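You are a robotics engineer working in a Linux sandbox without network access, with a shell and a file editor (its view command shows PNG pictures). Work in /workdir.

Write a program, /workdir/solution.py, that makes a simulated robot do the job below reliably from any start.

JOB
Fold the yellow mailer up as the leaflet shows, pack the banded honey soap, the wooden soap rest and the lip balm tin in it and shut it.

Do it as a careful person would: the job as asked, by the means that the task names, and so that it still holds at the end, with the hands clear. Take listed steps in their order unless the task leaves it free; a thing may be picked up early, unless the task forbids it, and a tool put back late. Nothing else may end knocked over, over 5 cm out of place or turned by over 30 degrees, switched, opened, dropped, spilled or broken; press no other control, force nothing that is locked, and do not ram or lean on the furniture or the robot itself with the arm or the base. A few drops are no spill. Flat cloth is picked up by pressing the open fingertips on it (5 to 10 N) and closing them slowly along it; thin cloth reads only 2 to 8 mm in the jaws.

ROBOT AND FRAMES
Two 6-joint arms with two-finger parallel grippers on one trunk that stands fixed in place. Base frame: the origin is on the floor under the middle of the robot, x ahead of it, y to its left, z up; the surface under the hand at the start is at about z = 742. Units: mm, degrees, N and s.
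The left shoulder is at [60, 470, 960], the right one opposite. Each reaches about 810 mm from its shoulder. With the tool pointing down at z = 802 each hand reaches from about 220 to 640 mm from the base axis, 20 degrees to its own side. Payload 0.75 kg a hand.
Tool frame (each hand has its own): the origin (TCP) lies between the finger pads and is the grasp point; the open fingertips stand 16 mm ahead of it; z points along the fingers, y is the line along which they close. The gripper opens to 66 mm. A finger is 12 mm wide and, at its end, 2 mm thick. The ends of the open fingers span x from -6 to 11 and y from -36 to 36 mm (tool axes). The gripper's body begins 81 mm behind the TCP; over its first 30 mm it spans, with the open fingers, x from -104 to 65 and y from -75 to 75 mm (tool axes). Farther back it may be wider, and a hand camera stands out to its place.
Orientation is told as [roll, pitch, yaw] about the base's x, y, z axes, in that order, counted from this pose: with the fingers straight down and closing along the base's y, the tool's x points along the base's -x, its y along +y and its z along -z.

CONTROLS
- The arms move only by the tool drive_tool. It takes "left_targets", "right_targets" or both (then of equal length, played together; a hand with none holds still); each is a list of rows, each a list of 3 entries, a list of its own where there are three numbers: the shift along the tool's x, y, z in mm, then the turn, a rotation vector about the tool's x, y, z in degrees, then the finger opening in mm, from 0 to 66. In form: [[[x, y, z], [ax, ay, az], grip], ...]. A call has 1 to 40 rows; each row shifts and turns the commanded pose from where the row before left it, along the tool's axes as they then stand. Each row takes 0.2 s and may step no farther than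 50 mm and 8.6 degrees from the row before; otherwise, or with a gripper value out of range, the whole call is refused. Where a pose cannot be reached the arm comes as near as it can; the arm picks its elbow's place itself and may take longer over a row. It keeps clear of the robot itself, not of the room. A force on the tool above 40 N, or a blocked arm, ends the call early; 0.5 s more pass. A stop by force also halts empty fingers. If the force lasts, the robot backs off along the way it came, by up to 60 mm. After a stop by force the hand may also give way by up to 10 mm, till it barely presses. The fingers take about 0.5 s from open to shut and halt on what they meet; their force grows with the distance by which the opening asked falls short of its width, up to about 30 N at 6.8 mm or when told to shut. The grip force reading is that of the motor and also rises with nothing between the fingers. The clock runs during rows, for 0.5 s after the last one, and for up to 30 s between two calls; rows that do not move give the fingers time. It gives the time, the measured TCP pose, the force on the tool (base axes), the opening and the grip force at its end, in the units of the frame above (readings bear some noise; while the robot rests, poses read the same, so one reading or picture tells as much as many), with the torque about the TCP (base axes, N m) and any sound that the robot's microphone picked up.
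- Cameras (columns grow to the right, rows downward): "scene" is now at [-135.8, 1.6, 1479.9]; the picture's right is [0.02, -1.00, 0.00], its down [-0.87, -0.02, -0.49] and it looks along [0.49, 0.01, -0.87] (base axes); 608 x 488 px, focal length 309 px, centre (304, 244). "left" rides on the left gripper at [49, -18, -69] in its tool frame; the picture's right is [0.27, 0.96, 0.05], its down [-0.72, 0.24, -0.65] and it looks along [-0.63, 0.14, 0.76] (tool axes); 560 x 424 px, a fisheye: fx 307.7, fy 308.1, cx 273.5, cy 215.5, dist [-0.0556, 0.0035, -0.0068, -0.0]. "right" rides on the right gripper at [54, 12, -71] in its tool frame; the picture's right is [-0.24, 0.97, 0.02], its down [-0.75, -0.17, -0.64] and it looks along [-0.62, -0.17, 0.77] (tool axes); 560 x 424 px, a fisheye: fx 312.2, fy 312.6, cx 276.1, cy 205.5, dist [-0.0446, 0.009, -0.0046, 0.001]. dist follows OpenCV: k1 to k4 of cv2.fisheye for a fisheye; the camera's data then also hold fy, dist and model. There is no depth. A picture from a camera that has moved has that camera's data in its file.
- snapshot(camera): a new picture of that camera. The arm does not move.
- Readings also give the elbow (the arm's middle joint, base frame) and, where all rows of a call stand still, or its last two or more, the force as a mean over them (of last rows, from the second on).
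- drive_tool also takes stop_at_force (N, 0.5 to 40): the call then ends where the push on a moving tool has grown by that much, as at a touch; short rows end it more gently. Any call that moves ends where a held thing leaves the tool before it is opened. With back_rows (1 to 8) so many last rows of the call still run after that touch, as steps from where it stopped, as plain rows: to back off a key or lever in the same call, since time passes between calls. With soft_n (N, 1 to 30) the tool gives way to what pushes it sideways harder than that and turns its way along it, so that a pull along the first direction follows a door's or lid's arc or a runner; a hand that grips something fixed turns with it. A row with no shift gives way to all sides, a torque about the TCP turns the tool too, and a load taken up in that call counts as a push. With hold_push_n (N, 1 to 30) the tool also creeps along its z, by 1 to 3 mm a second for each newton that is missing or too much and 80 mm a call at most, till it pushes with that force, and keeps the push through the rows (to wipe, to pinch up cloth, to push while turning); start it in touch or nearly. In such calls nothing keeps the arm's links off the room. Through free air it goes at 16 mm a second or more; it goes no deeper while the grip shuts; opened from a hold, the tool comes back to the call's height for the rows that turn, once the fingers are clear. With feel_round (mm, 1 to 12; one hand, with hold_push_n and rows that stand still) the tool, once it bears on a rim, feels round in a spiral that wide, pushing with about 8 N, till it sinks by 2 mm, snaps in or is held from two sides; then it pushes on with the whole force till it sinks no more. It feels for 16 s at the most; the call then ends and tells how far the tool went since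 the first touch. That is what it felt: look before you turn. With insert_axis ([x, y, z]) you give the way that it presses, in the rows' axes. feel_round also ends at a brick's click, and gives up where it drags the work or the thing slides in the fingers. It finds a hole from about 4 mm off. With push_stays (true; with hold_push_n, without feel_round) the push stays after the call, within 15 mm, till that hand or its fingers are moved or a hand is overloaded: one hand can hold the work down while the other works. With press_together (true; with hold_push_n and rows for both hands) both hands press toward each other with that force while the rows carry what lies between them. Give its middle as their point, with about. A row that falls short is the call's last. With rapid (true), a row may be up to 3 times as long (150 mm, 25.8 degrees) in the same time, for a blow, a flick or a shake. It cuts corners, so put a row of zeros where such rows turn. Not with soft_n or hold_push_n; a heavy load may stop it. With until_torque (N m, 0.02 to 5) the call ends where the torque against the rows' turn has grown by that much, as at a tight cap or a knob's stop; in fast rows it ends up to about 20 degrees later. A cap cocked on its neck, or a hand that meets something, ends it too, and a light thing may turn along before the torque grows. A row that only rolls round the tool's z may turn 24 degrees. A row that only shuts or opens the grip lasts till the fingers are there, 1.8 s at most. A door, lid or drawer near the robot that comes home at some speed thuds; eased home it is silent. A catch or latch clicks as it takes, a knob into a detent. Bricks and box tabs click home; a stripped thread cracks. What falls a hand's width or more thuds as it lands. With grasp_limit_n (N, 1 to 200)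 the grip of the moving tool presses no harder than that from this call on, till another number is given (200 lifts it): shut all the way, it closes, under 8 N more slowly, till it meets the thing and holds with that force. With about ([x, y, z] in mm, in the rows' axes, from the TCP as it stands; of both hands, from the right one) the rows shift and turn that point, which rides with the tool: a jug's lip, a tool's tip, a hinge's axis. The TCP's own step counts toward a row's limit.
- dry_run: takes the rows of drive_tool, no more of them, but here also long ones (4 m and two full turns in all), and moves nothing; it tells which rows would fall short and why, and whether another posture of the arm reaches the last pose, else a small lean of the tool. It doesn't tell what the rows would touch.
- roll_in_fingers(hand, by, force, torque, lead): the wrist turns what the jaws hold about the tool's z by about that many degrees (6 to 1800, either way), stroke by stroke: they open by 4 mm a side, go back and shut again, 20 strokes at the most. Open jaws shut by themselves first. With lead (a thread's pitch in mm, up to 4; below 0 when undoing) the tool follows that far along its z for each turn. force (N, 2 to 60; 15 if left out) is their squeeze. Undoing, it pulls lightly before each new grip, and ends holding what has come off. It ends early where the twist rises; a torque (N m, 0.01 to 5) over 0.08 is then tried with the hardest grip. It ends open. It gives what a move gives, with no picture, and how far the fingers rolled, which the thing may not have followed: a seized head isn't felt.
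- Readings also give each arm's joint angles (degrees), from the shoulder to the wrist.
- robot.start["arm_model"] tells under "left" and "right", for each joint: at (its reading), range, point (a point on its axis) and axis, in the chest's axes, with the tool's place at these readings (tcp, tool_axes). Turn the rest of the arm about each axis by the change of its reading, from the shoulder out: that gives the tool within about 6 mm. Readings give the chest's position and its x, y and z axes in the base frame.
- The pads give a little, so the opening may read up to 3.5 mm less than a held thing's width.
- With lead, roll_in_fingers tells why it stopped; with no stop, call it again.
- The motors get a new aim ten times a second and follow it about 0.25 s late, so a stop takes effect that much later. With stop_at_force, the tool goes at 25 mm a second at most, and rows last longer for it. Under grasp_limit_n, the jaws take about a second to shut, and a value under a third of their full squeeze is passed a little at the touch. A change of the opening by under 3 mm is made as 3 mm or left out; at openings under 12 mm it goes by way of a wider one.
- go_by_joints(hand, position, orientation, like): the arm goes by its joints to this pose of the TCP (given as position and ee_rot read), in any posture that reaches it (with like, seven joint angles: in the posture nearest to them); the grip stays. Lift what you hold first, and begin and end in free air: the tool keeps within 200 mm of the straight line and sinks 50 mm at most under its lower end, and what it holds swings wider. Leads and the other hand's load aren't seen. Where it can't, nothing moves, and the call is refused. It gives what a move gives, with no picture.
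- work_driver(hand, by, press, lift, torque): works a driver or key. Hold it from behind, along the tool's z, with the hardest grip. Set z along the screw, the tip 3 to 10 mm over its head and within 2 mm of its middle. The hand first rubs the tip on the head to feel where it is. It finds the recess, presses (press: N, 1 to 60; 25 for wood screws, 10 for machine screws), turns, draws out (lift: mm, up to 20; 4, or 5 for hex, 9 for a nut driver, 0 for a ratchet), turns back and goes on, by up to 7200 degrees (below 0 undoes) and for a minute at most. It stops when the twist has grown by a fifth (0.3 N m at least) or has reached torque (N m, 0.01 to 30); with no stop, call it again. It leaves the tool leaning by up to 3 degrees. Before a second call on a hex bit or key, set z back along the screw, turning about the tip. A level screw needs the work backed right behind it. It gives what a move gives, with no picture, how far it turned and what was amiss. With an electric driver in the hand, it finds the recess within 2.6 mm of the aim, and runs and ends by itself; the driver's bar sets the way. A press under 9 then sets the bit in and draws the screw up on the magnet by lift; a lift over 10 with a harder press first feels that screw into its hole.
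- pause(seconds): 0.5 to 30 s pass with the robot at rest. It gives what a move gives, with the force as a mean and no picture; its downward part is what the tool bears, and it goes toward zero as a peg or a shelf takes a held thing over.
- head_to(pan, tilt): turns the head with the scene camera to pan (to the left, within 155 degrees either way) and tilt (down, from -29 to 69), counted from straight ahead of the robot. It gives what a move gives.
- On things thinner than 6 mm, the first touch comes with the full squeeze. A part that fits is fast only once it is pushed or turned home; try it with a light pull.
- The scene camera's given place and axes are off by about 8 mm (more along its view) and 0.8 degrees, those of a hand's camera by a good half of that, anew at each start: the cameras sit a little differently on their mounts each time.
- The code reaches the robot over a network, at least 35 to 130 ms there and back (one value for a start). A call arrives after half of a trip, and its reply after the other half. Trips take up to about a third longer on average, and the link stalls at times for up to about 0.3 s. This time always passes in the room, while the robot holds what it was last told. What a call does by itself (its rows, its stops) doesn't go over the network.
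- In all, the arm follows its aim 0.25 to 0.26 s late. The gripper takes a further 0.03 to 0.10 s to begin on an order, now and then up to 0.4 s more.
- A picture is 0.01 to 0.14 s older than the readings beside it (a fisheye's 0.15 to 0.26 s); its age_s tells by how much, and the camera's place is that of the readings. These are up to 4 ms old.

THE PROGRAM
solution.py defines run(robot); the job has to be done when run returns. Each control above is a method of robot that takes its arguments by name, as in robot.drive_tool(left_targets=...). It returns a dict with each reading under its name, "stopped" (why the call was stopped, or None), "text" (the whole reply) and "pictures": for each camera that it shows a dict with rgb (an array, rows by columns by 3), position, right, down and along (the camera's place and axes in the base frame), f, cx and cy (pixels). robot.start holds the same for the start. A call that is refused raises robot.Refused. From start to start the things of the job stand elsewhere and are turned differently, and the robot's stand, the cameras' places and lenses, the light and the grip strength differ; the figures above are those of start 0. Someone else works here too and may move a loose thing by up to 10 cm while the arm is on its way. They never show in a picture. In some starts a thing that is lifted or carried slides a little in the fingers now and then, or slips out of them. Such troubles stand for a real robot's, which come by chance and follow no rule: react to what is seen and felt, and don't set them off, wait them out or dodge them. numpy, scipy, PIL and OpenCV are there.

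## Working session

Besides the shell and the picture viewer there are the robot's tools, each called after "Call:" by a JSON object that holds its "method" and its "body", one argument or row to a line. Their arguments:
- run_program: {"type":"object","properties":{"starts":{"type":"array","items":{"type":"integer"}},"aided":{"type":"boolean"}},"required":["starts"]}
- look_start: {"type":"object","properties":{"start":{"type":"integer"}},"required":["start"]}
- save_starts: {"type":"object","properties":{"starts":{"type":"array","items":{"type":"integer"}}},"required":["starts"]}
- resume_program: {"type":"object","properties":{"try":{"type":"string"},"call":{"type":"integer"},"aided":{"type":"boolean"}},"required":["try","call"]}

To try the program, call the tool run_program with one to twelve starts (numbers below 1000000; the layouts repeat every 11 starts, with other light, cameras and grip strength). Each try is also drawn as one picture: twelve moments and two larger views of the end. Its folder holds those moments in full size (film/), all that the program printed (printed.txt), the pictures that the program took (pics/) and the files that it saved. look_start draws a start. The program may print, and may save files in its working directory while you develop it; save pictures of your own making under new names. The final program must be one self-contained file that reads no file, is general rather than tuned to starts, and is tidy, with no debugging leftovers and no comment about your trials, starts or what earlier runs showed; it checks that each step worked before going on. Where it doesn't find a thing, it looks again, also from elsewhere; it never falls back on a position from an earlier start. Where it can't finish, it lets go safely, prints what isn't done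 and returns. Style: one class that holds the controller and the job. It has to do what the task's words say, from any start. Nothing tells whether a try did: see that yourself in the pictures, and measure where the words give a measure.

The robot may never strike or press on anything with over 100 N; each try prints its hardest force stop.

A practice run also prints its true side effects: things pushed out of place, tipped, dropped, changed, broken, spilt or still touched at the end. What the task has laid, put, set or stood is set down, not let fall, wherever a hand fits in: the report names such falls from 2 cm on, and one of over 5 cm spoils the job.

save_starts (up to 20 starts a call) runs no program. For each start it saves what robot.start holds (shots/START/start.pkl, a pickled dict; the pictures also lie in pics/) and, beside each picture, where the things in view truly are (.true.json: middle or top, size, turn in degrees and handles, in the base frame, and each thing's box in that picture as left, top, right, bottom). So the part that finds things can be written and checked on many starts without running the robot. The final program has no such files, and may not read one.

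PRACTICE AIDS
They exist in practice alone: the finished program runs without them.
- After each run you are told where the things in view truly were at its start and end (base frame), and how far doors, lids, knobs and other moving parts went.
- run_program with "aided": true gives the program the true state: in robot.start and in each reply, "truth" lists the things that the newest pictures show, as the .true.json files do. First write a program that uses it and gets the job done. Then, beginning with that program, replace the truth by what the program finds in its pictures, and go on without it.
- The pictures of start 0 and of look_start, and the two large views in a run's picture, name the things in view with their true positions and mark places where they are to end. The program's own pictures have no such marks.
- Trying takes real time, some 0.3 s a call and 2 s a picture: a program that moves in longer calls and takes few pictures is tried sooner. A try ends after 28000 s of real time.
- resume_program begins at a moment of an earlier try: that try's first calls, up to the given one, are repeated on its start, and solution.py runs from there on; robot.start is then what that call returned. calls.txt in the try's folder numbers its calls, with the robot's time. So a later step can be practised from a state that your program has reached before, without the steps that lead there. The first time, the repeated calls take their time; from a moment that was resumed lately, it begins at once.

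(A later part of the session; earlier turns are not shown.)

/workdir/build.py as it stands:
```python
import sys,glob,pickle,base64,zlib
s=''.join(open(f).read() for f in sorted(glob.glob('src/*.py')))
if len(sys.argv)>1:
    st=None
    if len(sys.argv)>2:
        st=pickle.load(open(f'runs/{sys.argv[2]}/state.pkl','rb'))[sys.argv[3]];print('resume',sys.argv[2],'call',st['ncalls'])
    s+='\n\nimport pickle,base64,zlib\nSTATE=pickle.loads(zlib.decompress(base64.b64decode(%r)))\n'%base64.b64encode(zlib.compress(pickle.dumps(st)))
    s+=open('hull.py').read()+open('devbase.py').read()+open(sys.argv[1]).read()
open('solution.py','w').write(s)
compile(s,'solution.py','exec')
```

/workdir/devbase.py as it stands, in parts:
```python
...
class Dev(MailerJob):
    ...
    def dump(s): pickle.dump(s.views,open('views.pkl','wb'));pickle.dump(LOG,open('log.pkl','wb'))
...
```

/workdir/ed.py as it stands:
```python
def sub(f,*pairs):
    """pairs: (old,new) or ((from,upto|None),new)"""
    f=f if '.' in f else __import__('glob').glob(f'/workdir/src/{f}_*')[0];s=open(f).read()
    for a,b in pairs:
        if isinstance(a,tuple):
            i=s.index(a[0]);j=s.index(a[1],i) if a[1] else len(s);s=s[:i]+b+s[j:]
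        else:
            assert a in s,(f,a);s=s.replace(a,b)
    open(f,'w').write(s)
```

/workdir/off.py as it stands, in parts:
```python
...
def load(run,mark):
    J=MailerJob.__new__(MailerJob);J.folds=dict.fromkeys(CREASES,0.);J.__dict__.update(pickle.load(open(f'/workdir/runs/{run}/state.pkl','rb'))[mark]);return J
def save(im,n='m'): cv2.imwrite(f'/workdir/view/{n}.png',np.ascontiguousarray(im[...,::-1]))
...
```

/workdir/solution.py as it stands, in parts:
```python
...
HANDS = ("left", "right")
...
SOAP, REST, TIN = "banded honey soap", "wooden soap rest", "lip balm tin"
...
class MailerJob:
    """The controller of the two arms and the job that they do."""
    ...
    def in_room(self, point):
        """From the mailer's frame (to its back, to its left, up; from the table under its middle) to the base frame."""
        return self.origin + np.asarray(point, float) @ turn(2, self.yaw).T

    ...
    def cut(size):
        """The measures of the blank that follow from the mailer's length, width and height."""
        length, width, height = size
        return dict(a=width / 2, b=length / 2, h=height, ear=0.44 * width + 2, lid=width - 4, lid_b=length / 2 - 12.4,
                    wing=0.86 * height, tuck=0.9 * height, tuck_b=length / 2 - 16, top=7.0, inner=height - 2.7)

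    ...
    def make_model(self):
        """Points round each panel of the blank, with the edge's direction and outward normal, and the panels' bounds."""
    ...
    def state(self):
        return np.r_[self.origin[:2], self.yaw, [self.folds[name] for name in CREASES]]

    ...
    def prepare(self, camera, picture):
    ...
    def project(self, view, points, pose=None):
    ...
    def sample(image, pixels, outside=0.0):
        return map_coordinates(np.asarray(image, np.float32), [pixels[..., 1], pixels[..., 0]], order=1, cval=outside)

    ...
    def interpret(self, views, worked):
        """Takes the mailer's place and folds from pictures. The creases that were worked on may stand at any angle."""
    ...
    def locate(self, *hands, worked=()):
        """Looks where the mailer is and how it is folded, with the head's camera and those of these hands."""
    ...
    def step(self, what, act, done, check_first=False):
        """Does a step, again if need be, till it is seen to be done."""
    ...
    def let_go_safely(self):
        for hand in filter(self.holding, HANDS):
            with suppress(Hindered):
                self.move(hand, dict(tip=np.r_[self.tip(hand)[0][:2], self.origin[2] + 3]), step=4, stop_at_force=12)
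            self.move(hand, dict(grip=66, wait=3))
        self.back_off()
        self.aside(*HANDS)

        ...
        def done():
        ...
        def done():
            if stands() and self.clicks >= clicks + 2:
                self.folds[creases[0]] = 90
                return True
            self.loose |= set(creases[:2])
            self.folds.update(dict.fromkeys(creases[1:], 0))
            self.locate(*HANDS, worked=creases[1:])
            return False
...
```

Call:
{"method": "run_program", "body": {
  "starts": [101,102,103,104,105]
}}

```text
start 101: the program ran to its end; ended at 1261 s after 542 calls; force stops 0; side effects: none; picture: runs/072_start101/film.png
truly, at the start (base frame, mm): yellow mailer middle [325.0, -34.0, 741.0], turned -122.0 degrees; banded honey soap middle [470.0, 340.0, 750.0], turned -89.0 degrees; yellow mailer inside top [328.0, -37.0, 742.0], turned -122.0 degrees; wooden soap rest middle [403.0, -341.0, 748.0], turned -111.0 degrees; lip balm tin middle [329.0, -299.0, 748.0], turned -118.0 degrees; yellow mailer left outer wall middle [392.0, 73.0, 741.0], turned to -0.0 degrees (shut 90.0, open 0.0); yellow mailer left front ear middle [314.0, 110.0, 741.0], turned to -0.0 degrees (shut 90.0, open 0.0); yellow mailer left wall top middle [410.0, 103.0, 741.0], turned to 0.0 degrees (shut 90.0, open 0.0); yellow mailer front wall middle [252.0, 11.0, 741.0], turned to 0.0 degrees (shut 90.0, open 0.0); yellow mailer left inner wall middle [428.0, 131.0, 741.0], turned to 0.0 degrees (shut 90.0, open 0.0); yellow mailer left back ear middle [459.0, 20.0, 741.0], turned to 0.0 degrees (shut 90.0, open 0.0); yellow mailer back wall middle [398.0, -80.0, 741.0], turned to -0.0 degrees (shut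 90.0, open 0.0); yellow mailer right back ear middle [335.0, -178.0, 741.0], turned to 0.0 degrees (shut 90.0, open 0.0); yellow mailer right lid wing middle [414.0, -216.0, 741.0], turned to 0.0 degrees (shut 90.0, open 0.0); yellow mailer left lid wing middle [527.0, -34.0, 741.0], turned to 0.0 degrees (shut 90.0, open 0.0); yellow mailer right wall top middle [240.0, -171.0, 741.0], turned to 0.0 degrees (shut 90.0, open 0.0)
truly, at the end (base frame, mm): yellow mailer right wall top middle [359.0, -102.0, 803.0], turned to 91.5 degrees (shut 90.0, open 0.0); yellow mailer left wall top middle [365.0, 83.0, 803.0], turned to 93.6 degrees (shut 90.0, open 0.0); yellow mailer right outer wall middle [359.0, -105.0, 772.0], turned to 89.6 degrees (shut 90.0, open 0.0); yellow mailer left outer wall middle [366.0, 87.0, 772.0], turned to 89.6 degrees (shut 90.0, open 0.0); yellow mailer right inner wall middle [359.0, -98.0, 772.0], turned to 87.8 degrees (shut 90.0, open 0.0); yellow mailer left inner wall middle [365.0, 79.0, 772.0], turned to 85.7 degrees (shut 90.0, open 0.0); yellow mailer lid middle [363.0, -9.0, 801.0], turned to 91.2 degrees (shut 90.0, open 0.0); yellow mailer front wall middle [306.0, -7.0, 772.0], turned to 89.2 degrees (shut 90.0, open 0.0); surface cleaner bottle middle [544.0, -536.0, 852.0], turned 90.0 degrees; kitchen roll middle [594.0, 495.0, 854.0], turned -21.0 degrees
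truly, parts that move: yellow mailer left outer wall turns from 90 (shut) to 0 (open) degrees: -0 at the start, -3 to 90.5 on the way, 89.6 at the end; yellow mailer left front ear turns from 90 (shut) to 0 (open) degrees: -0 at the start, -76.4 to 172 on the way, 89.5 at the end; yellow mailer left wall top turns from 90 (shut) to 0 (open) degrees: 0 at the start, 0 to 99 on the way, 93.6 at the end; yellow mailer front wall turns from 90 (shut) to 0 (open) degrees: 0 at the start, -21.4 to 162.2 on the way, 89.2 at the end; yellow mailer left inner wall turns from 90 (shut) to 0 (open) degrees: 0 at the start, 0 to 109.7 on the way, 85.7 at the end; yellow mailer left back ear turns from 90 (shut) to 0 (open) degrees: 0 at the start, -0.2 to 172 on the way, 89.5 at the end; yellow mailer back wall turns from 90 (shut) to 0 (open) degrees: -0 at the start, -0 to 137.9 on the way, 91.2 at the end; yellow mailer right back ear turns from 90 (shut) to 0 (open) degrees: 0 at the start, -0.1 to 172 on the way, 89.5 at the end

start 102: the program ran to its end; ended at 1170 s after 509 calls; force stops 0; side effects: none; picture: runs/072_start102/film.png
truly, at the start (base frame, mm): yellow mailer middle [354.0, 41.0, 741.0], turned -91.0 degrees; banded honey soap middle [450.0, 354.0, 751.0], turned -13.0 degrees; yellow mailer inside top [359.0, 41.0, 742.0], turned -91.0 degrees; wooden soap rest middle [540.0, -209.0, 747.0], turned -3.0 degrees; lip balm tin middle [330.0, -267.0, 748.0], turned -117.0 degrees; yellow mailer left wall top middle [356.0, 191.0, 741.0], turned to 0.0 degrees (shut 90.0, open 0.0); yellow mailer left inner wall middle [356.0, 221.0, 741.0], turned to 0.0 degrees (shut 90.0, open 0.0); yellow mailer left outer wall middle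 [356.0, 161.0, 741.0], turned to -0.0 degrees (shut 90.0, open 0.0); yellow mailer left back ear middle [438.0, 154.0, 741.0], turned to 0.0 degrees (shut 90.0, open 0.0); yellow mailer right inner wall middle [353.0, -140.0, 741.0], turned to 0.0 degrees (shut 90.0, open 0.0); yellow mailer left front ear middle [274.0, 156.0, 741.0], turned to -0.0 degrees (shut 90.0, open 0.0); yellow mailer right wall top middle [353.0, -110.0, 741.0], turned to 0.0 degrees (shut 90.0, open 0.0); yellow mailer right outer wall middle [353.0, -79.0, 741.0], turned to -0.0 degrees (shut 90.0, open 0.0); yellow mailer right back ear middle [435.0, -74.0, 741.0], turned to 0.0 degrees (shut 90.0, open 0.0); yellow mailer left lid wing middle [521.0, 140.0, 741.0], turned to 0.0 degrees (shut 90.0, open 0.0); yellow mailer back wall middle [438.0, 40.0, 741.0], turned to -0.0 degrees (shut 90.0, open 0.0)
truly, at the end (base frame, mm): yellow mailer right wall top middle [375.0, -96.0, 794.0], turned to 92.6 degrees (shut 90.0, open 0.0); yellow mailer left wall top middle [391.0, 83.0, 794.0], turned to 93.3 degrees (shut 90.0, open 0.0); yellow mailer right outer wall middle [375.0, -99.0, 768.0], turned to 89.5 degrees (shut 90.0, open 0.0); yellow mailer right inner wall middle [376.0, -92.0, 768.0], turned to 86.7 degrees (shut 90.0, open 0.0); yellow mailer left outer wall middle [391.0, 87.0, 768.0], turned to 89.5 degrees (shut 90.0, open 0.0); yellow mailer right lid wing middle [377.0, -85.0, 773.0], turned to 97.6 degrees (shut 90.0, open 0.0); yellow mailer left inner wall middle [390.0, 80.0, 768.0], turned to 86.0 degrees (shut 90.0, open 0.0); yellow mailer lid middle [384.0, -6.0, 792.0], turned to 91.5 degrees (shut 90.0, open 0.0); yellow mailer front wall middle [326.0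, -2.0, 767.0], turned to 89.4 degrees (shut 90.0, open 0.0); kitchen roll middle [717.0, -378.0, 854.0], turned 3.0 degrees
truly, parts that move: yellow mailer left wall top turns from 90 (shut) to 0 (open) degrees: 0 at the start, 0 to 99.4 on the way, 93.3 at the end; yellow mailer left inner wall turns from 90 (shut) to 0 (open) degrees: 0 at the start, 0 to 108.8 on the way, 86 at the end; yellow mailer left outer wall turns from 90 (shut) to 0 (open) degrees: -0 at the start, -2.1 to 90.6 on the way, 89.5 at the end; yellow mailer left back ear turns from 90 (shut) to 0 (open) degrees: 0 at the start, -0.2 to 172 on the way, 89.5 at the end; yellow mailer right inner wall turns from 90 (shut) to 0 (open) degrees: 0 at the start, 0 to 108.6 on the way, 86.7 at the end; yellow mailer left front ear turns from 90 (shut) to 0 (open) degrees: -0 at the start, -74.1 to 172 on the way, 89.5 at the end; yellow mailer right wall top turns from 90 (shut) to 0 (open) degrees: 0 at the start, 0 to 98 on the way, 92.6 at the end; yellow mailer right outer wall turns from 90 (shut) to 0 (open) degrees: -0 at the start, -0.5 to 90.6 on the way, 89.5 at the end

start 103: the program ran to its end; ended at 1202 s after 514 calls; force stops 0; side effects: none; picture: runs/072_start103/film.png
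truly, at the start (base frame, mm): yellow mailer middle [389.0, -14.0, 750.0], turned -120.0 degrees; banded honey soap middle [460.0, 401.0, 759.0], turned 129.0 degrees; yellow mailer inside top [393.0, -16.0, 751.0], turned -120.0 degrees; wooden soap rest middle [558.0, -280.0, 757.0], turned 13.0 degrees; lip balm tin middle [410.0, -237.0, 758.0], turned -116.0 degrees; yellow mailer right wall top middle [307.0, -156.0, 750.0], turned to 0.0 degrees (shut 90.0, open 0.0); yellow mailer right outer wall middle [324.0, -127.0, 750.0], turned to -0.0 degrees (shut 90.0, open 0.0); yellow mailer right inner wall middle [290.0, -185.0, 750.0], turned to 0.0 degrees (shut 90.0, open 0.0); yellow mailer right back ear middle [400.0, -159.0, 750.0], turned to 0.0 degrees (shut 90.0, open 0.0); yellow mailer right front ear middle [258.0, -77.0, 750.0], turned to -0.0 degrees (shut 90.0, open 0.0); yellow mailer left front ear middle [379.0, 130.0, 750.0], turned to -0.0 degrees (shut 90.0, open 0.0); yellow mailer front wall middle [317.0, 27.0, 750.0], turned to 0.0 degrees (shut 90.0, open 0.0); yellow mailer left outer wall middle [455.0, 98.0, 750.0], turned to -0.0 degrees (shut 90.0, open 0.0); yellow mailer right lid wing middle [478.0, -194.0, 750.0], turned to 0.0 degrees (shut 90.0, open 0.0); yellow mailer left wall top middle [472.0, 127.0, 750.0], turned to 0.0 degrees (shut 90.0, open 0.0); yellow mailer back wall middle [462.0, -57.0, 750.0], turned to -0.0 degrees (shut 90.0, open 0.0)
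truly, at the end (base frame, mm): yellow mailer right wall top middle [369.0, -101.0, 810.0], turned to 93.1 degrees (shut 90.0, open 0.0); yellow mailer left wall top middle [376.0, 92.0, 811.0], turned to 92.8 degrees (shut 90.0, open 0.0); yellow mailer right outer wall middle [369.0, -105.0, 780.0], turned to 89.6 degrees (shut 90.0, open 0.0); yellow mailer left outer wall middle [376.0, 95.0, 780.0], turned to 89.6 degrees (shut 90.0, open 0.0); yellow mailer right inner wall middle [369.0, -98.0, 780.0], turned to 86.3 degrees (shut 90.0, open 0.0); yellow mailer left inner wall middle [376.0, 88.0, 780.0], turned to 86.5 degrees (shut 90.0, open 0.0); yellow mailer lid middle [373.0, -5.0, 808.0], turned to 91.5 degrees (shut 90.0, open 0.0); yellow mailer front wall middle [319.0, -3.0, 780.0], turned to 89.3 degrees (shut 90.0, open 0.0); surface cleaner bottle middle [403.0, 588.0, 861.0], turned -3.0 degrees; mailer leaflet middle [762.0, 354.0, 881.0], turned -81.0 degrees
truly, parts that move: yellow mailer right wall top turns from 90 (shut) to 0 (open) degrees: 0 at the start, 0 to 99.1 on the way, 93.1 at the end; yellow mailer right outer wall turns from 90 (shut) to 0 (open) degrees: -0 at the start, -1.2 to 90.4 on the way, 89.6 at the end; yellow mailer right inner wall turns from 90 (shut) to 0 (open) degrees: 0 at the start, -0.1 to 109.4 on the way, 86.3 at the end; yellow mailer right back ear turns from 90 (shut) to 0 (open) degrees: 0 at the start, 0 to 172 on the way, 89.5 at the end; yellow mailer right front ear turns from 90 (shut) to 0 (open) degrees: -0 at the start, -77.8 to 172 on the way, 89.5 at the end; yellow mailer left front ear turns from 90 (shut) to 0 (open) degrees: -0 at the start, -77.8 to 172 on the way, 89.5 at the end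; yellow mailer front wall turns from 90 (shut) to 0 (open) degrees: 0 at the start, -17.9 to 162.5 on the way, 89.3 at the end; yellow mailer left outer wall turns from 90 (shut) to 0 (open) degrees: -0 at the start, -1.8 to 90.5 on the way, 89.6 at the end

start 104: the program ran to its end; ended at 1267 s after 547 calls; force stops 0; side effects: none; picture: runs/072_start104/film.png
truly, at the start (base frame, mm): yellow mailer middle [359.0, 95.0, 743.0], turned -140.0 degrees; banded honey soap middle [340.0, 411.0, 752.0], turned -4.0 degrees; yellow mailer inside top [361.0, 92.0, 744.0], turned -140.0 degrees; wooden soap rest middle [499.0, -246.0, 750.0], turned -101.0 degrees; lip balm tin middle [368.0, -230.0, 750.0], turned -104.0 degrees; yellow mailer right lid wing middle [392.0, -106.0, 743.0], turned to 0.0 degrees (shut 90.0, open 0.0); yellow mailer right back ear middle [327.0, -44.0, 743.0], turned to 0.0 degrees (shut 90.0, open 0.0); yellow mailer left front ear middle [390.0, 235.0, 743.0], turned to -0.0 degrees (shut 90.0, open 0.0); yellow mailer right wall top middle [237.0, -8.0, 743.0], turned to -0.0 degrees (shut 90.0, open 0.0); yellow mailer front wall middle [302.0, 162.0, 743.0], turned to 0.0 degrees (shut 90.0, open 0.0); yellow mailer right inner wall middle [211.0, -30.0, 743.0], turned to -0.0 degrees (shut 90.0, open 0.0); yellow mailer right outer wall middle [264.0, 15.0, 743.0], turned to -0.0 degrees (shut 90.0, open 0.0); yellow mailer left outer wall middle [453.0, 176.0, 743.0], turned to -0.0 degrees (shut 90.0, open 0.0); yellow mailer lid middle [471.0, -37.0, 743.0], turned to -0.0 degrees (shut 90.0, open 0.0); yellow mailer back wall middle [416.0, 29.0, 743.0], turned to -0.0 degrees (shut 90.0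, open 0.0); yellow mailer left wall top middle [480.0, 199.0, 743.0], turned to 0.0 degrees (shut 90.0, open 0.0)
truly, at the end (base frame, mm): yellow mailer left wall top middle [377.0, 91.0, 806.0], turned to 93.4 degrees (shut 90.0, open 0.0); yellow mailer right wall top middle [368.0, -88.0, 806.0], turned to 92.9 degrees (shut 90.0, open 0.0); yellow mailer left outer wall middle [377.0, 95.0, 775.0], turned to 89.6 degrees (shut 90.0, open 0.0); yellow mailer right outer wall middle [368.0, -92.0, 775.0], turned to 89.6 degrees (shut 90.0, open 0.0); yellow mailer left inner wall middle [377.0, 88.0, 774.0], turned to 85.9 degrees (shut 90.0, open 0.0); yellow mailer right inner wall middle [369.0, -84.0, 775.0], turned to 86.5 degrees (shut 90.0, open 0.0); yellow mailer lid middle [373.0, 2.0, 803.0], turned to 91.5 degrees (shut 90.0, open 0.0); yellow mailer front wall middle [316.0, 4.0, 774.0], turned to 89.5 degrees (shut 90.0, open 0.0); surface cleaner bottle middle [373.0, 606.0, 854.0], turned 84.0 degrees; mailer leaflet middle [658.0, 461.0, 874.0], turned -78.0 degrees; kitchen roll middle [685.0, -407.0, 856.0], turned -75.0 degrees
truly, parts that move: yellow mailer right lid wing turns from 90 (shut) to 0 (open) degrees: 0 at the start, 0 to 166 on the way, 96.6 at the end; yellow mailer right back ear turns from 90 (shut) to 0 (open) degrees: 0 at the start, 0 to 172 on the way, 89.5 at the end; yellow mailer left front ear turns from 90 (shut) to 0 (open) degrees: -0 at the start, -77.8 to 172 on the way, 89.5 at the end; yellow mailer right wall top turns from 90 (shut) to 0 (open) degrees: -0 at the start, -0 to 98.1 on the way, 92.9 at the end; yellow mailer front wall turns from 90 (shut) to 0 (open) degrees: 0 at the start, -24.7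 to 162.5 on the way, 89.5 at the end; yellow mailer right inner wall turns from 90 (shut) to 0 (open) degrees: -0 at the start, -0 to 106.9 on the way, 86.5 at the end; yellow mailer right outer wall turns from 90 (shut) to 0 (open) degrees: -0 at the start, -0.2 to 90.4 on the way, 89.6 at the end; yellow mailer left outer wall turns from 90 (shut) to 0 (open) degrees: -0 at the start, -2.4 to 90.4 on the way, 89.6 at the end

start 105: the program ran to its end; ended at 1208 s after 525 calls; force stops 0; side effects: none; picture: runs/072_start105/film.png
truly, at the start (base frame, mm): yellow mailer middle [333.0, 129.0, 747.0], turned -94.0 degrees; banded honey soap middle [392.0, 418.0, 756.0], turned 119.0 degrees; yellow mailer inside top [337.0, 128.0, 748.0], turned -94.0 degrees; wooden soap rest middle [506.0, -208.0, 754.0], turned 25.0 degrees; lip balm tin middle [343.0, -194.0, 754.0], turned -85.0 degrees; yellow mailer right inner wall middle [320.0, -64.0, 747.0], turned to 0.0 degrees (shut 90.0, open 0.0); yellow mailer right wall top middle [322.0, -33.0, 747.0], turned to 0.0 degrees (shut 90.0, open 0.0); yellow mailer right outer wall middle [325.0, 0.0, 747.0], turned to -0.0 degrees (shut 90.0, open 0.0); yellow mailer right back ear middle [409.0, 2.0, 747.0], turned to 0.0 degrees (shut 90.0, open 0.0); yellow mailer right front ear middle [241.0, 13.0, 747.0], turned to -0.0 degrees (shut 90.0, open 0.0); yellow mailer right lid wing middle [495.0, 8.0, 747.0], turned to 0.0 degrees (shut 90.0, open 0.0); yellow mailer back wall middle [418.0, 123.0, 747.0], turned to -0.0 degrees (shut 90.0, open 0.0); yellow mailer front wall middle [248.0, 134.0, 747.0], turned to 0.0 degrees (shut 90.0, open 0.0); yellow mailer left outer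 wall middle [342.0, 258.0, 747.0], turned to -0.0 degrees (shut 90.0, open 0.0); yellow mailer left front ear middle [257.0, 255.0, 747.0], turned to -0.0 degrees (shut 90.0, open 0.0); yellow mailer left wall top middle [344.0, 290.0, 747.0], turned to 0.0 degrees (shut 90.0, open 0.0)
truly, at the end (base frame, mm): yellow mailer right wall top middle [385.0, -100.0, 805.0], turned to 92.8 degrees (shut 90.0, open 0.0); yellow mailer left wall top middle [392.0, 94.0, 805.0], turned to 92.9 degrees (shut 90.0, open 0.0); yellow mailer right outer wall middle [385.0, -104.0, 776.0], turned to 89.5 degrees (shut 90.0, open 0.0); yellow mailer left outer wall middle [392.0, 97.0, 776.0], turned to 89.5 degrees (shut 90.0, open 0.0); yellow mailer right inner wall middle [385.0, -96.0, 776.0], turned to 86.5 degrees (shut 90.0, open 0.0); yellow mailer left inner wall middle [392.0, 90.0, 776.0], turned to 86.4 degrees (shut 90.0, open 0.0); yellow mailer lid middle [389.0, -3.0, 802.0], turned to 91.3 degrees (shut 90.0, open 0.0); yellow mailer front wall middle [332.0, -1.0, 775.0], turned to 89.3 degrees (shut 90.0, open 0.0); soda crystals tub middle [633.0, -362.0, 801.0], turned 115.0 degrees; kitchen roll middle [406.0, 653.0, 860.0], turned -84.0 degrees
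truly, parts that move: yellow mailer right inner wall turns from 90 (shut) to 0 (open) degrees: 0 at the start, 0 to 109.3 on the way, 86.5 at the end; yellow mailer right wall top turns from 90 (shut) to 0 (open) degrees: 0 at the start, 0 to 99 on the way, 92.8 at the end; yellow mailer right outer wall turns from 90 (shut) to 0 (open) degrees: -0 at the start, -0.9 to 90.5 on the way, 89.5 at the end; yellow mailer right back ear turns from 90 (shut) to 0 (open) degrees: 0 at the start, 0 to 172 on the way, 89.5 at the end; yellow mailer right front ear turns from 90 (shut) to 0 (open) degrees: -0 at the start, -67.7 to 172 on the way, 89.5 at the end; yellow mailer right lid wing turns from 90 (shut) to 0 (open) degrees: 0 at the start, 0 to 167.3 on the way, 97.8 at the end; yellow mailer back wall turns from 90 (shut) to 0 (open) degrees: -0 at the start, -0 to 136.9 on the way, 91.1 at the end; yellow mailer front wall turns from 90 (shut) to 0 (open) degrees: 0 at the start, -21.6 to 160 on the way, 89.3 at the end
```

```bash
cd /workdir; cat > chk.py <<'E'
import sys,glob
from PIL import Image,ImageDraw
R=sorted(d for a in sys.argv[1:] for d in glob.glob(f'runs/{a}*'))
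W=Image.new('RGB',(280*len(R),440))
for k,d in enumerate(R):
    sc=sorted(glob.glob(d+'/pics/*_scene.png'));print(d,repr(open(d+'/printed.txt').read()[:300]),len(sc))
    for r,f in enumerate((sc[-3],sc[-1])): W.paste(Image.open(f).convert('RGB').crop((250,185,390,295)).resize((280,220),Image.LANCZOS),(280*k,220*r))
    ImageDraw.Draw(W).text((280*k+3,3),d[5:],fill=(255,0,0))
W.save('view/m.png')
E
python3 chk.py 072
```

```text
runs/072_start101 '' 58
runs/072_start102 '' 59
runs/072_start103 '' 58
runs/072_start104 '' 61
runs/072_start105 '' 57
```

View /workdir/view/m.png

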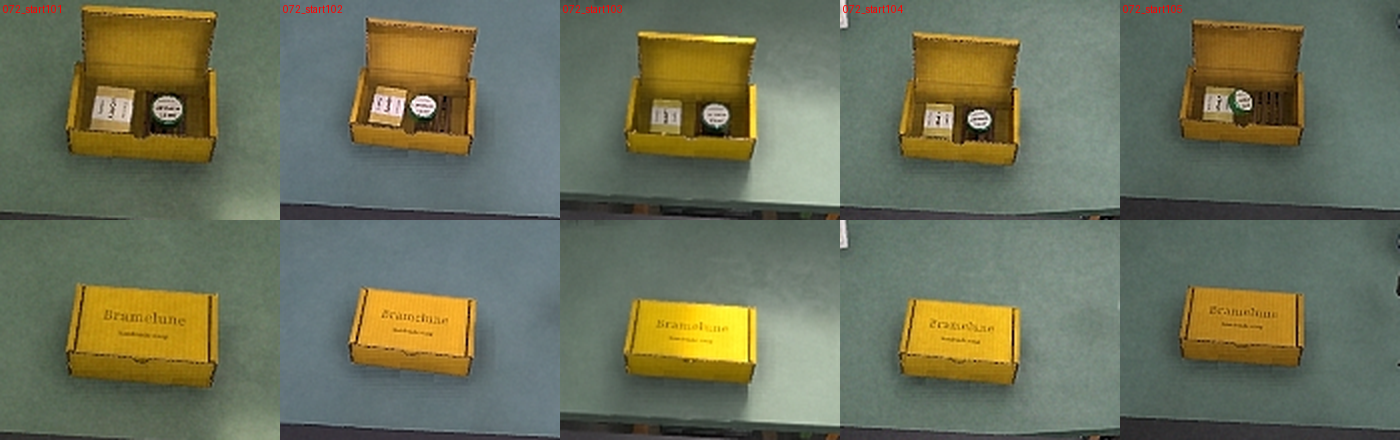

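```bash
cd /workdir && cat > t.py <<'E'
import glob,json,numpy as np,cv2,pickle
from PIL import Image
import solution as S
st=pickle.load(open('runs/069_start8/state.pkl','rb'))['1']
J=S.MailerJob.__new__(S.MailerJob);J.__dict__.update(st);J.mount['scene']=np.zeros(6)
rows=[]
for r in (101,102,105):
    sc=sorted(glob.glob(f'runs/072_start{r}/pics/*_scene.png'));row=[]
    for f in (sc[-13],sc[-11],sc[-9]):
        p=json.load(open(f[:-3]+'json'));p['rgb']=np.array(Image.open(f).convert('RGB'))
        v=J.prepare('scene',p);red,green,blue=cv2.split(v['colour']+1);card=np.median(v['colour'][v['card']],0)
        own=green/red<card[1]/card[0]-0.07
        im=p['rgb'].copy();m=im.copy();m[own]=(255,0,255)
        row+=[im[205:280,270:375]]+([m[205:280,270:375]] if f!=sc[-9] else [])
    rows.append(np.hstack(row));print(r,card,card[1]/card[0])
Image.fromarray(cv2.resize(np.vstack(rows),None,fx=2.6,fy=2.6,interpolation=cv2.INTER_NEAREST)).save('view/m.png')
E
python3 t.py
```

```text
101 [131.19565  114.07407   29.213484] 0.86949587
102 [158.1     135.72882  39.8374 ] 0.85849977
105 [140.65475  114.21782   35.869564] 0.8120438
```

View /workdir/view/m.png

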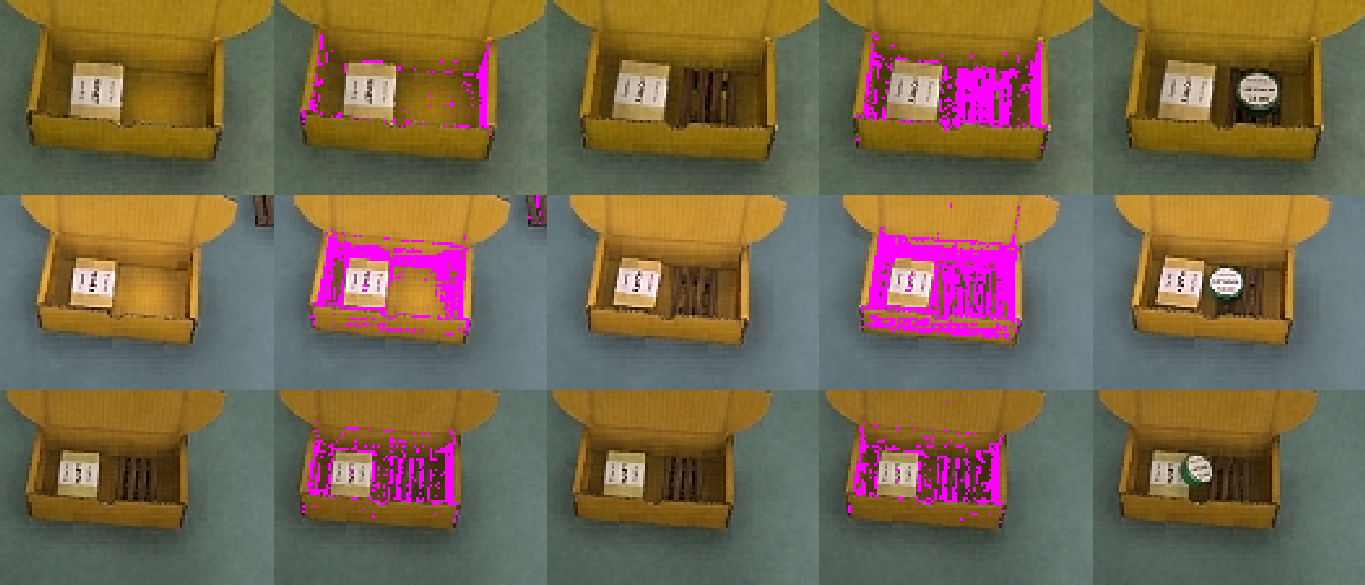

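```bash
cd /workdir; cat > ins.py <<'E'
import glob,numpy as np,cv2,pickle
import solution as S
st=pickle.load(open('runs/069_start8/state.pkl','rb'))['1']
J=S.MailerJob.__new__(S.MailerJob);J.__dict__.update(st)
out=[]
for d in sorted(glob.glob('runs/06[479]*')+glob.glob('runs/071*')):
    M=pickle.load(open(d+'/state.pkl','rb'))
    if '13' not in M: continue
    V=[v for v in pickle.load(open(d+'/views.pkl','rb')) if v['camera']=='scene']
    for k in range(10,14):
        s=M[str(k)];v=[v for v in V if v['n']<=s['ncalls']][-1]
        out.append((d[5:],k-10,{a:s[a] for a in('origin','yaw','size','mount')},{a:b for a,b in v.items() if a not in('truth','state')}))
pickle.dump(out,open('inside.pkl','wb'));print(len(out))
E
python3 ins.py; cat > t.py <<'E'
import glob,numpy as np,cv2,pickle
from PIL import Image
import solution as S
st=pickle.load(open('runs/069_start8/state.pkl','rb'))['1']
J=S.MailerJob.__new__(S.MailerJob);J.__dict__.update(st)
o=''
for d,k,s,v in pickle.load(open('inside.pkl','rb')):
    J.__dict__.update(s);view=J.prepare('scene',v)
    if k==0: o+='\n'+d
    def f(v0,z=20,u0=-24,u1=30):
        u,w=np.mgrid[u0:u1:2.,v0-20:v0+20:2.]
        px=J.project(view,J.in_room(np.stack([u,w,np.full_like(u,z)],-1)))
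        return np.array([J.sample(l,px).mean() for l in cv2.split(view['colour'])])
    card=np.median(view['colour'][view['card']],0)
    if k==0: o+=f' card{card[2]/card[0]:.2f}'
    for v0 in ((40,-40) if k<2 else (-40,)):
        c=f(v0);o+=f' |{c[2]/c[0]:.2f} {c[0]/card[0]:.2f}'
print('  empty L, empty R, soap, empty R, rest, tin',o)
E
python3 t.py
```

```text
60
  empty L, empty R, soap, empty R, rest, tin 
064_start1 card0.32 |0.32 1.03 |0.31 1.00 |0.77 1.61 |0.30 0.99 |0.42 0.56 |0.84 0.84
064_start2 card0.32 |0.33 0.96 |0.32 0.97 |0.86 1.10 |0.32 0.96 |0.37 0.55 |0.94 0.85
064_start3 card0.38 |0.38 1.03 |0.36 1.01 |0.91 1.16 |0.36 0.99 |0.46 0.49 |1.05 0.74
064_start4 card0.34 |0.37 1.03 |0.35 1.01 |0.83 1.20 |0.35 1.02 |0.49 0.51 |0.95 1.03
064_start5 card0.17 |0.16 1.08 |0.14 1.07 |0.75 1.11 |0.14 1.06 |0.37 0.58 |0.91 0.87
067_start6 card0.32 |0.33 1.03 |0.31 1.02 |0.84 1.13 |0.31 1.04 |0.43 0.54 |0.83 0.70
067_start7 card0.34 |0.35 0.97 |0.34 0.95 |0.78 1.36 |0.34 0.95 |0.47 0.42 |0.90 0.82
067_start9 card0.29 |0.29 1.06 |0.27 1.03 |0.81 1.36 |0.27 1.04 |0.41 0.43 |0.92 0.82
069_start2 card0.33 |0.33 0.95 |0.32 0.97 |0.87 1.13 |0.32 0.95 |0.38 0.55 |0.92 0.77
069_start8 card0.32 |0.31 0.94 |0.29 0.94 |0.86 1.11 |0.28 0.93 |0.42 0.39 |0.94 0.73
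071_start40 card0.15 |0.13 0.97 |0.11 0.98 |0.83 1.28 |0.11 0.99 |0.28 0.56 |0.93 0.87
071_start42 card0.32 |0.31 1.03 |0.29 1.00 |0.83 1.25 |0.30 1.00 |0.35 0.53 |0.88 0.94
071_start43 card0.31 |0.31 1.04 |0.29 1.02 |0.80 1.42 |0.29 1.02 |0.39 0.52 |0.85 0.89
071_start44 card0.36 |0.35 0.98 |0.33 0.96 |0.77 1.21 |0.33 0.94 |0.36 0.48 |0.85 0.77
071_start45 card0.27 |0.28 0.98 |0.26 0.97 |0.82 1.18 |0.27 0.95 |0.34 0.52 |0.84 0.85
```

```bash
cd /workdir && python3 - <<'E'
from ed import sub
sub('i',(('    def lies_inside(',None),'''    def interior(self):
        """Places along the mailer's inside, and the colours there against the card's red, each a mean over a thing's width."""
        view, c = self.locate(*HANDS), self.cut(self.size)
        u, v = np.mgrid[-24:30:2.0, 10 - c["b"]:c["b"] - 10:2.0]
        pixels = self.project(view, self.in_room(np.stack([u, v, np.full_like(u, 22)], -1)))
        colours = [np.convolve(self.sample(layer, pixels).mean(0), np.ones(23) / 23, "valid") for layer in cv2.split(view["colour"])]
        return v[0, 11:-11], np.array(colours) / np.median(view["colour"][view["card"], 0])

    def lies_inside(self, name, before):
        """Whether the thing has come into the mailer: the rest darkens it, the others whiten it. Notes how far to the left it lies."""
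        places, now = self.interior()
        change = 1 - now[0] / before[0] if name == REST else now[2] - before[2]
        if change.max() < 0.22:
            return False
        self.packed[name] = places[change > 0.85 * change.max()].mean()
        return True
'''))
sub('k',('''        self.step("packing the " + name, partial(self.pack, name), partial(self.lies_inside, name))''',
'''        before = self.interior()[1]
        self.step("packing the " + name, partial(self.pack, name), partial(self.lies_inside, name, before))'''))
E
python3 build.py; cat > t.py <<'E'
import glob,json,numpy as np,cv2,pickle
from PIL import Image
import solution as S
st=pickle.load(open('runs/069_start8/state.pkl','rb'))['12']
J=S.MailerJob.__new__(S.MailerJob);J.__dict__.update(st)
o=''
def show(p,now,before):
    return ' |'+' '.join(f'{c.max():.2f}'+(f'@{p[c>.85*c.max()].mean():.0f}' if c.max()>.22 else '') for c in(now[2]-before[2],1-now[0]/before[0]))
for d,k,s,v in pickle.load(open('inside.pkl','rb')):
    J.__dict__.update(s);view=J.prepare('scene',v);J.locate=lambda *a:view
    p,now=J.interior()
    o+=show(p,now,before) if k else '\n'+d[4:]
    before=now
for r,size in((101,(192,111,62)),(102,(186,113,54)),(103,(200,108,61)),(104,(186,112,63)),(105,(201,112,58))):
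    J.__dict__.update(st);J.mount=dict(J.mount,scene=np.zeros(6));J.size=np.array(size,float);J.model=J.make_model();J.origin=np.array([380,0,742.]);before=None;o+=f'\n{r}'
    for f in sorted(glob.glob(f'runs/072_start{r}/pics/*_scene.png'))[-15:-8:2]:
        p=json.load(open(f[:-3]+'json'));p['rgb']=np.array(Image.open(f).convert('RGB'));view=J.prepare('scene',p);J.interpret([view],());J.locate=lambda *a:view
        p,now=J.interior()
        if before is not None: o+=show(p,now,before)
        before=now
print('white dark: soap | rest | tin',o)
E
OMP_NUM_THREADS=1 python3 t.py
```

```text
white dark: soap | rest | tin 
start1 |0.91@44 0.10 |0.02 0.44@-41 |0.44@-43 0.07
start2 |0.64@32 0.10 |0.10 0.44@-34 |0.59@-38 0.06
start3 |0.70@34 0.10 |0.04 0.51@-33 |0.58@-36 0.04
start4 |0.64@41 0.09 |0.04 0.51@-38 |0.68@-40 0.09
start5 |0.70@35 0.11 |0.07 0.46@-36 |0.55@-39 0.04
start6 |0.62@40 0.07 |0.07 0.47@-45 |0.36@-48 0.06
start7 |0.72@43 0.10 |0.03 0.54@-48 |0.51@-41 0.07
start9 |0.81@41 0.09 |0.01 0.58@-47 |0.63@-48 0.07
start2 |0.68@33 0.11 |0.07 0.43@-30 |0.54@-35 0.05
start8 |0.67@36 0.10 |0.03 0.57@-44 |0.51@-39 0.05
start40 |0.95@40 0.12 |0.06 0.46@-51 |0.64@-44 0.06
start42 |0.73@41 0.09 |0.00 0.46@-42 |0.62@-43 0.04
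start43 |0.82@40 0.09 |0.03 0.49@-41 |0.52@-42 0.04
start44 |0.60@41 0.11 |0.00 0.49@-46 |0.51@-47 0.05
start45 |0.71@42 0.10 |-0.00 0.45@-42 |0.50@-42 0.09
101 |1.02@32 0.10 |0.17 0.55@-30 |0.54@-36 0.06
102 |0.63@34 0.09 |0.09 0.56@-36 |0.42@-15 0.09
103 |0.71@40 0.12 |0.05 0.43@-41 |0.53@-40 0.08
104 |0.67@35 0.10 |0.05 0.52@-27 |0.40@-31 0.06
105 |0.04 0.53@-40 |0.01 0.01 |0.33@-8 0.20
```

```bash
cd /workdir && python3 - <<'E'
from ed import sub
sub('k',('''            except Hindered:
                self.let_go_safely()
            if done():
                return
''','''            except Hindered as trouble:
                print(f"While {what}: {trouble}.")
                self.let_go_safely()
            if done():
                return
            print(f"Not right yet after {what}.")
'''))
E
python3 build.py; cp solution.py final_v2.py
```

```text
(no output)
```

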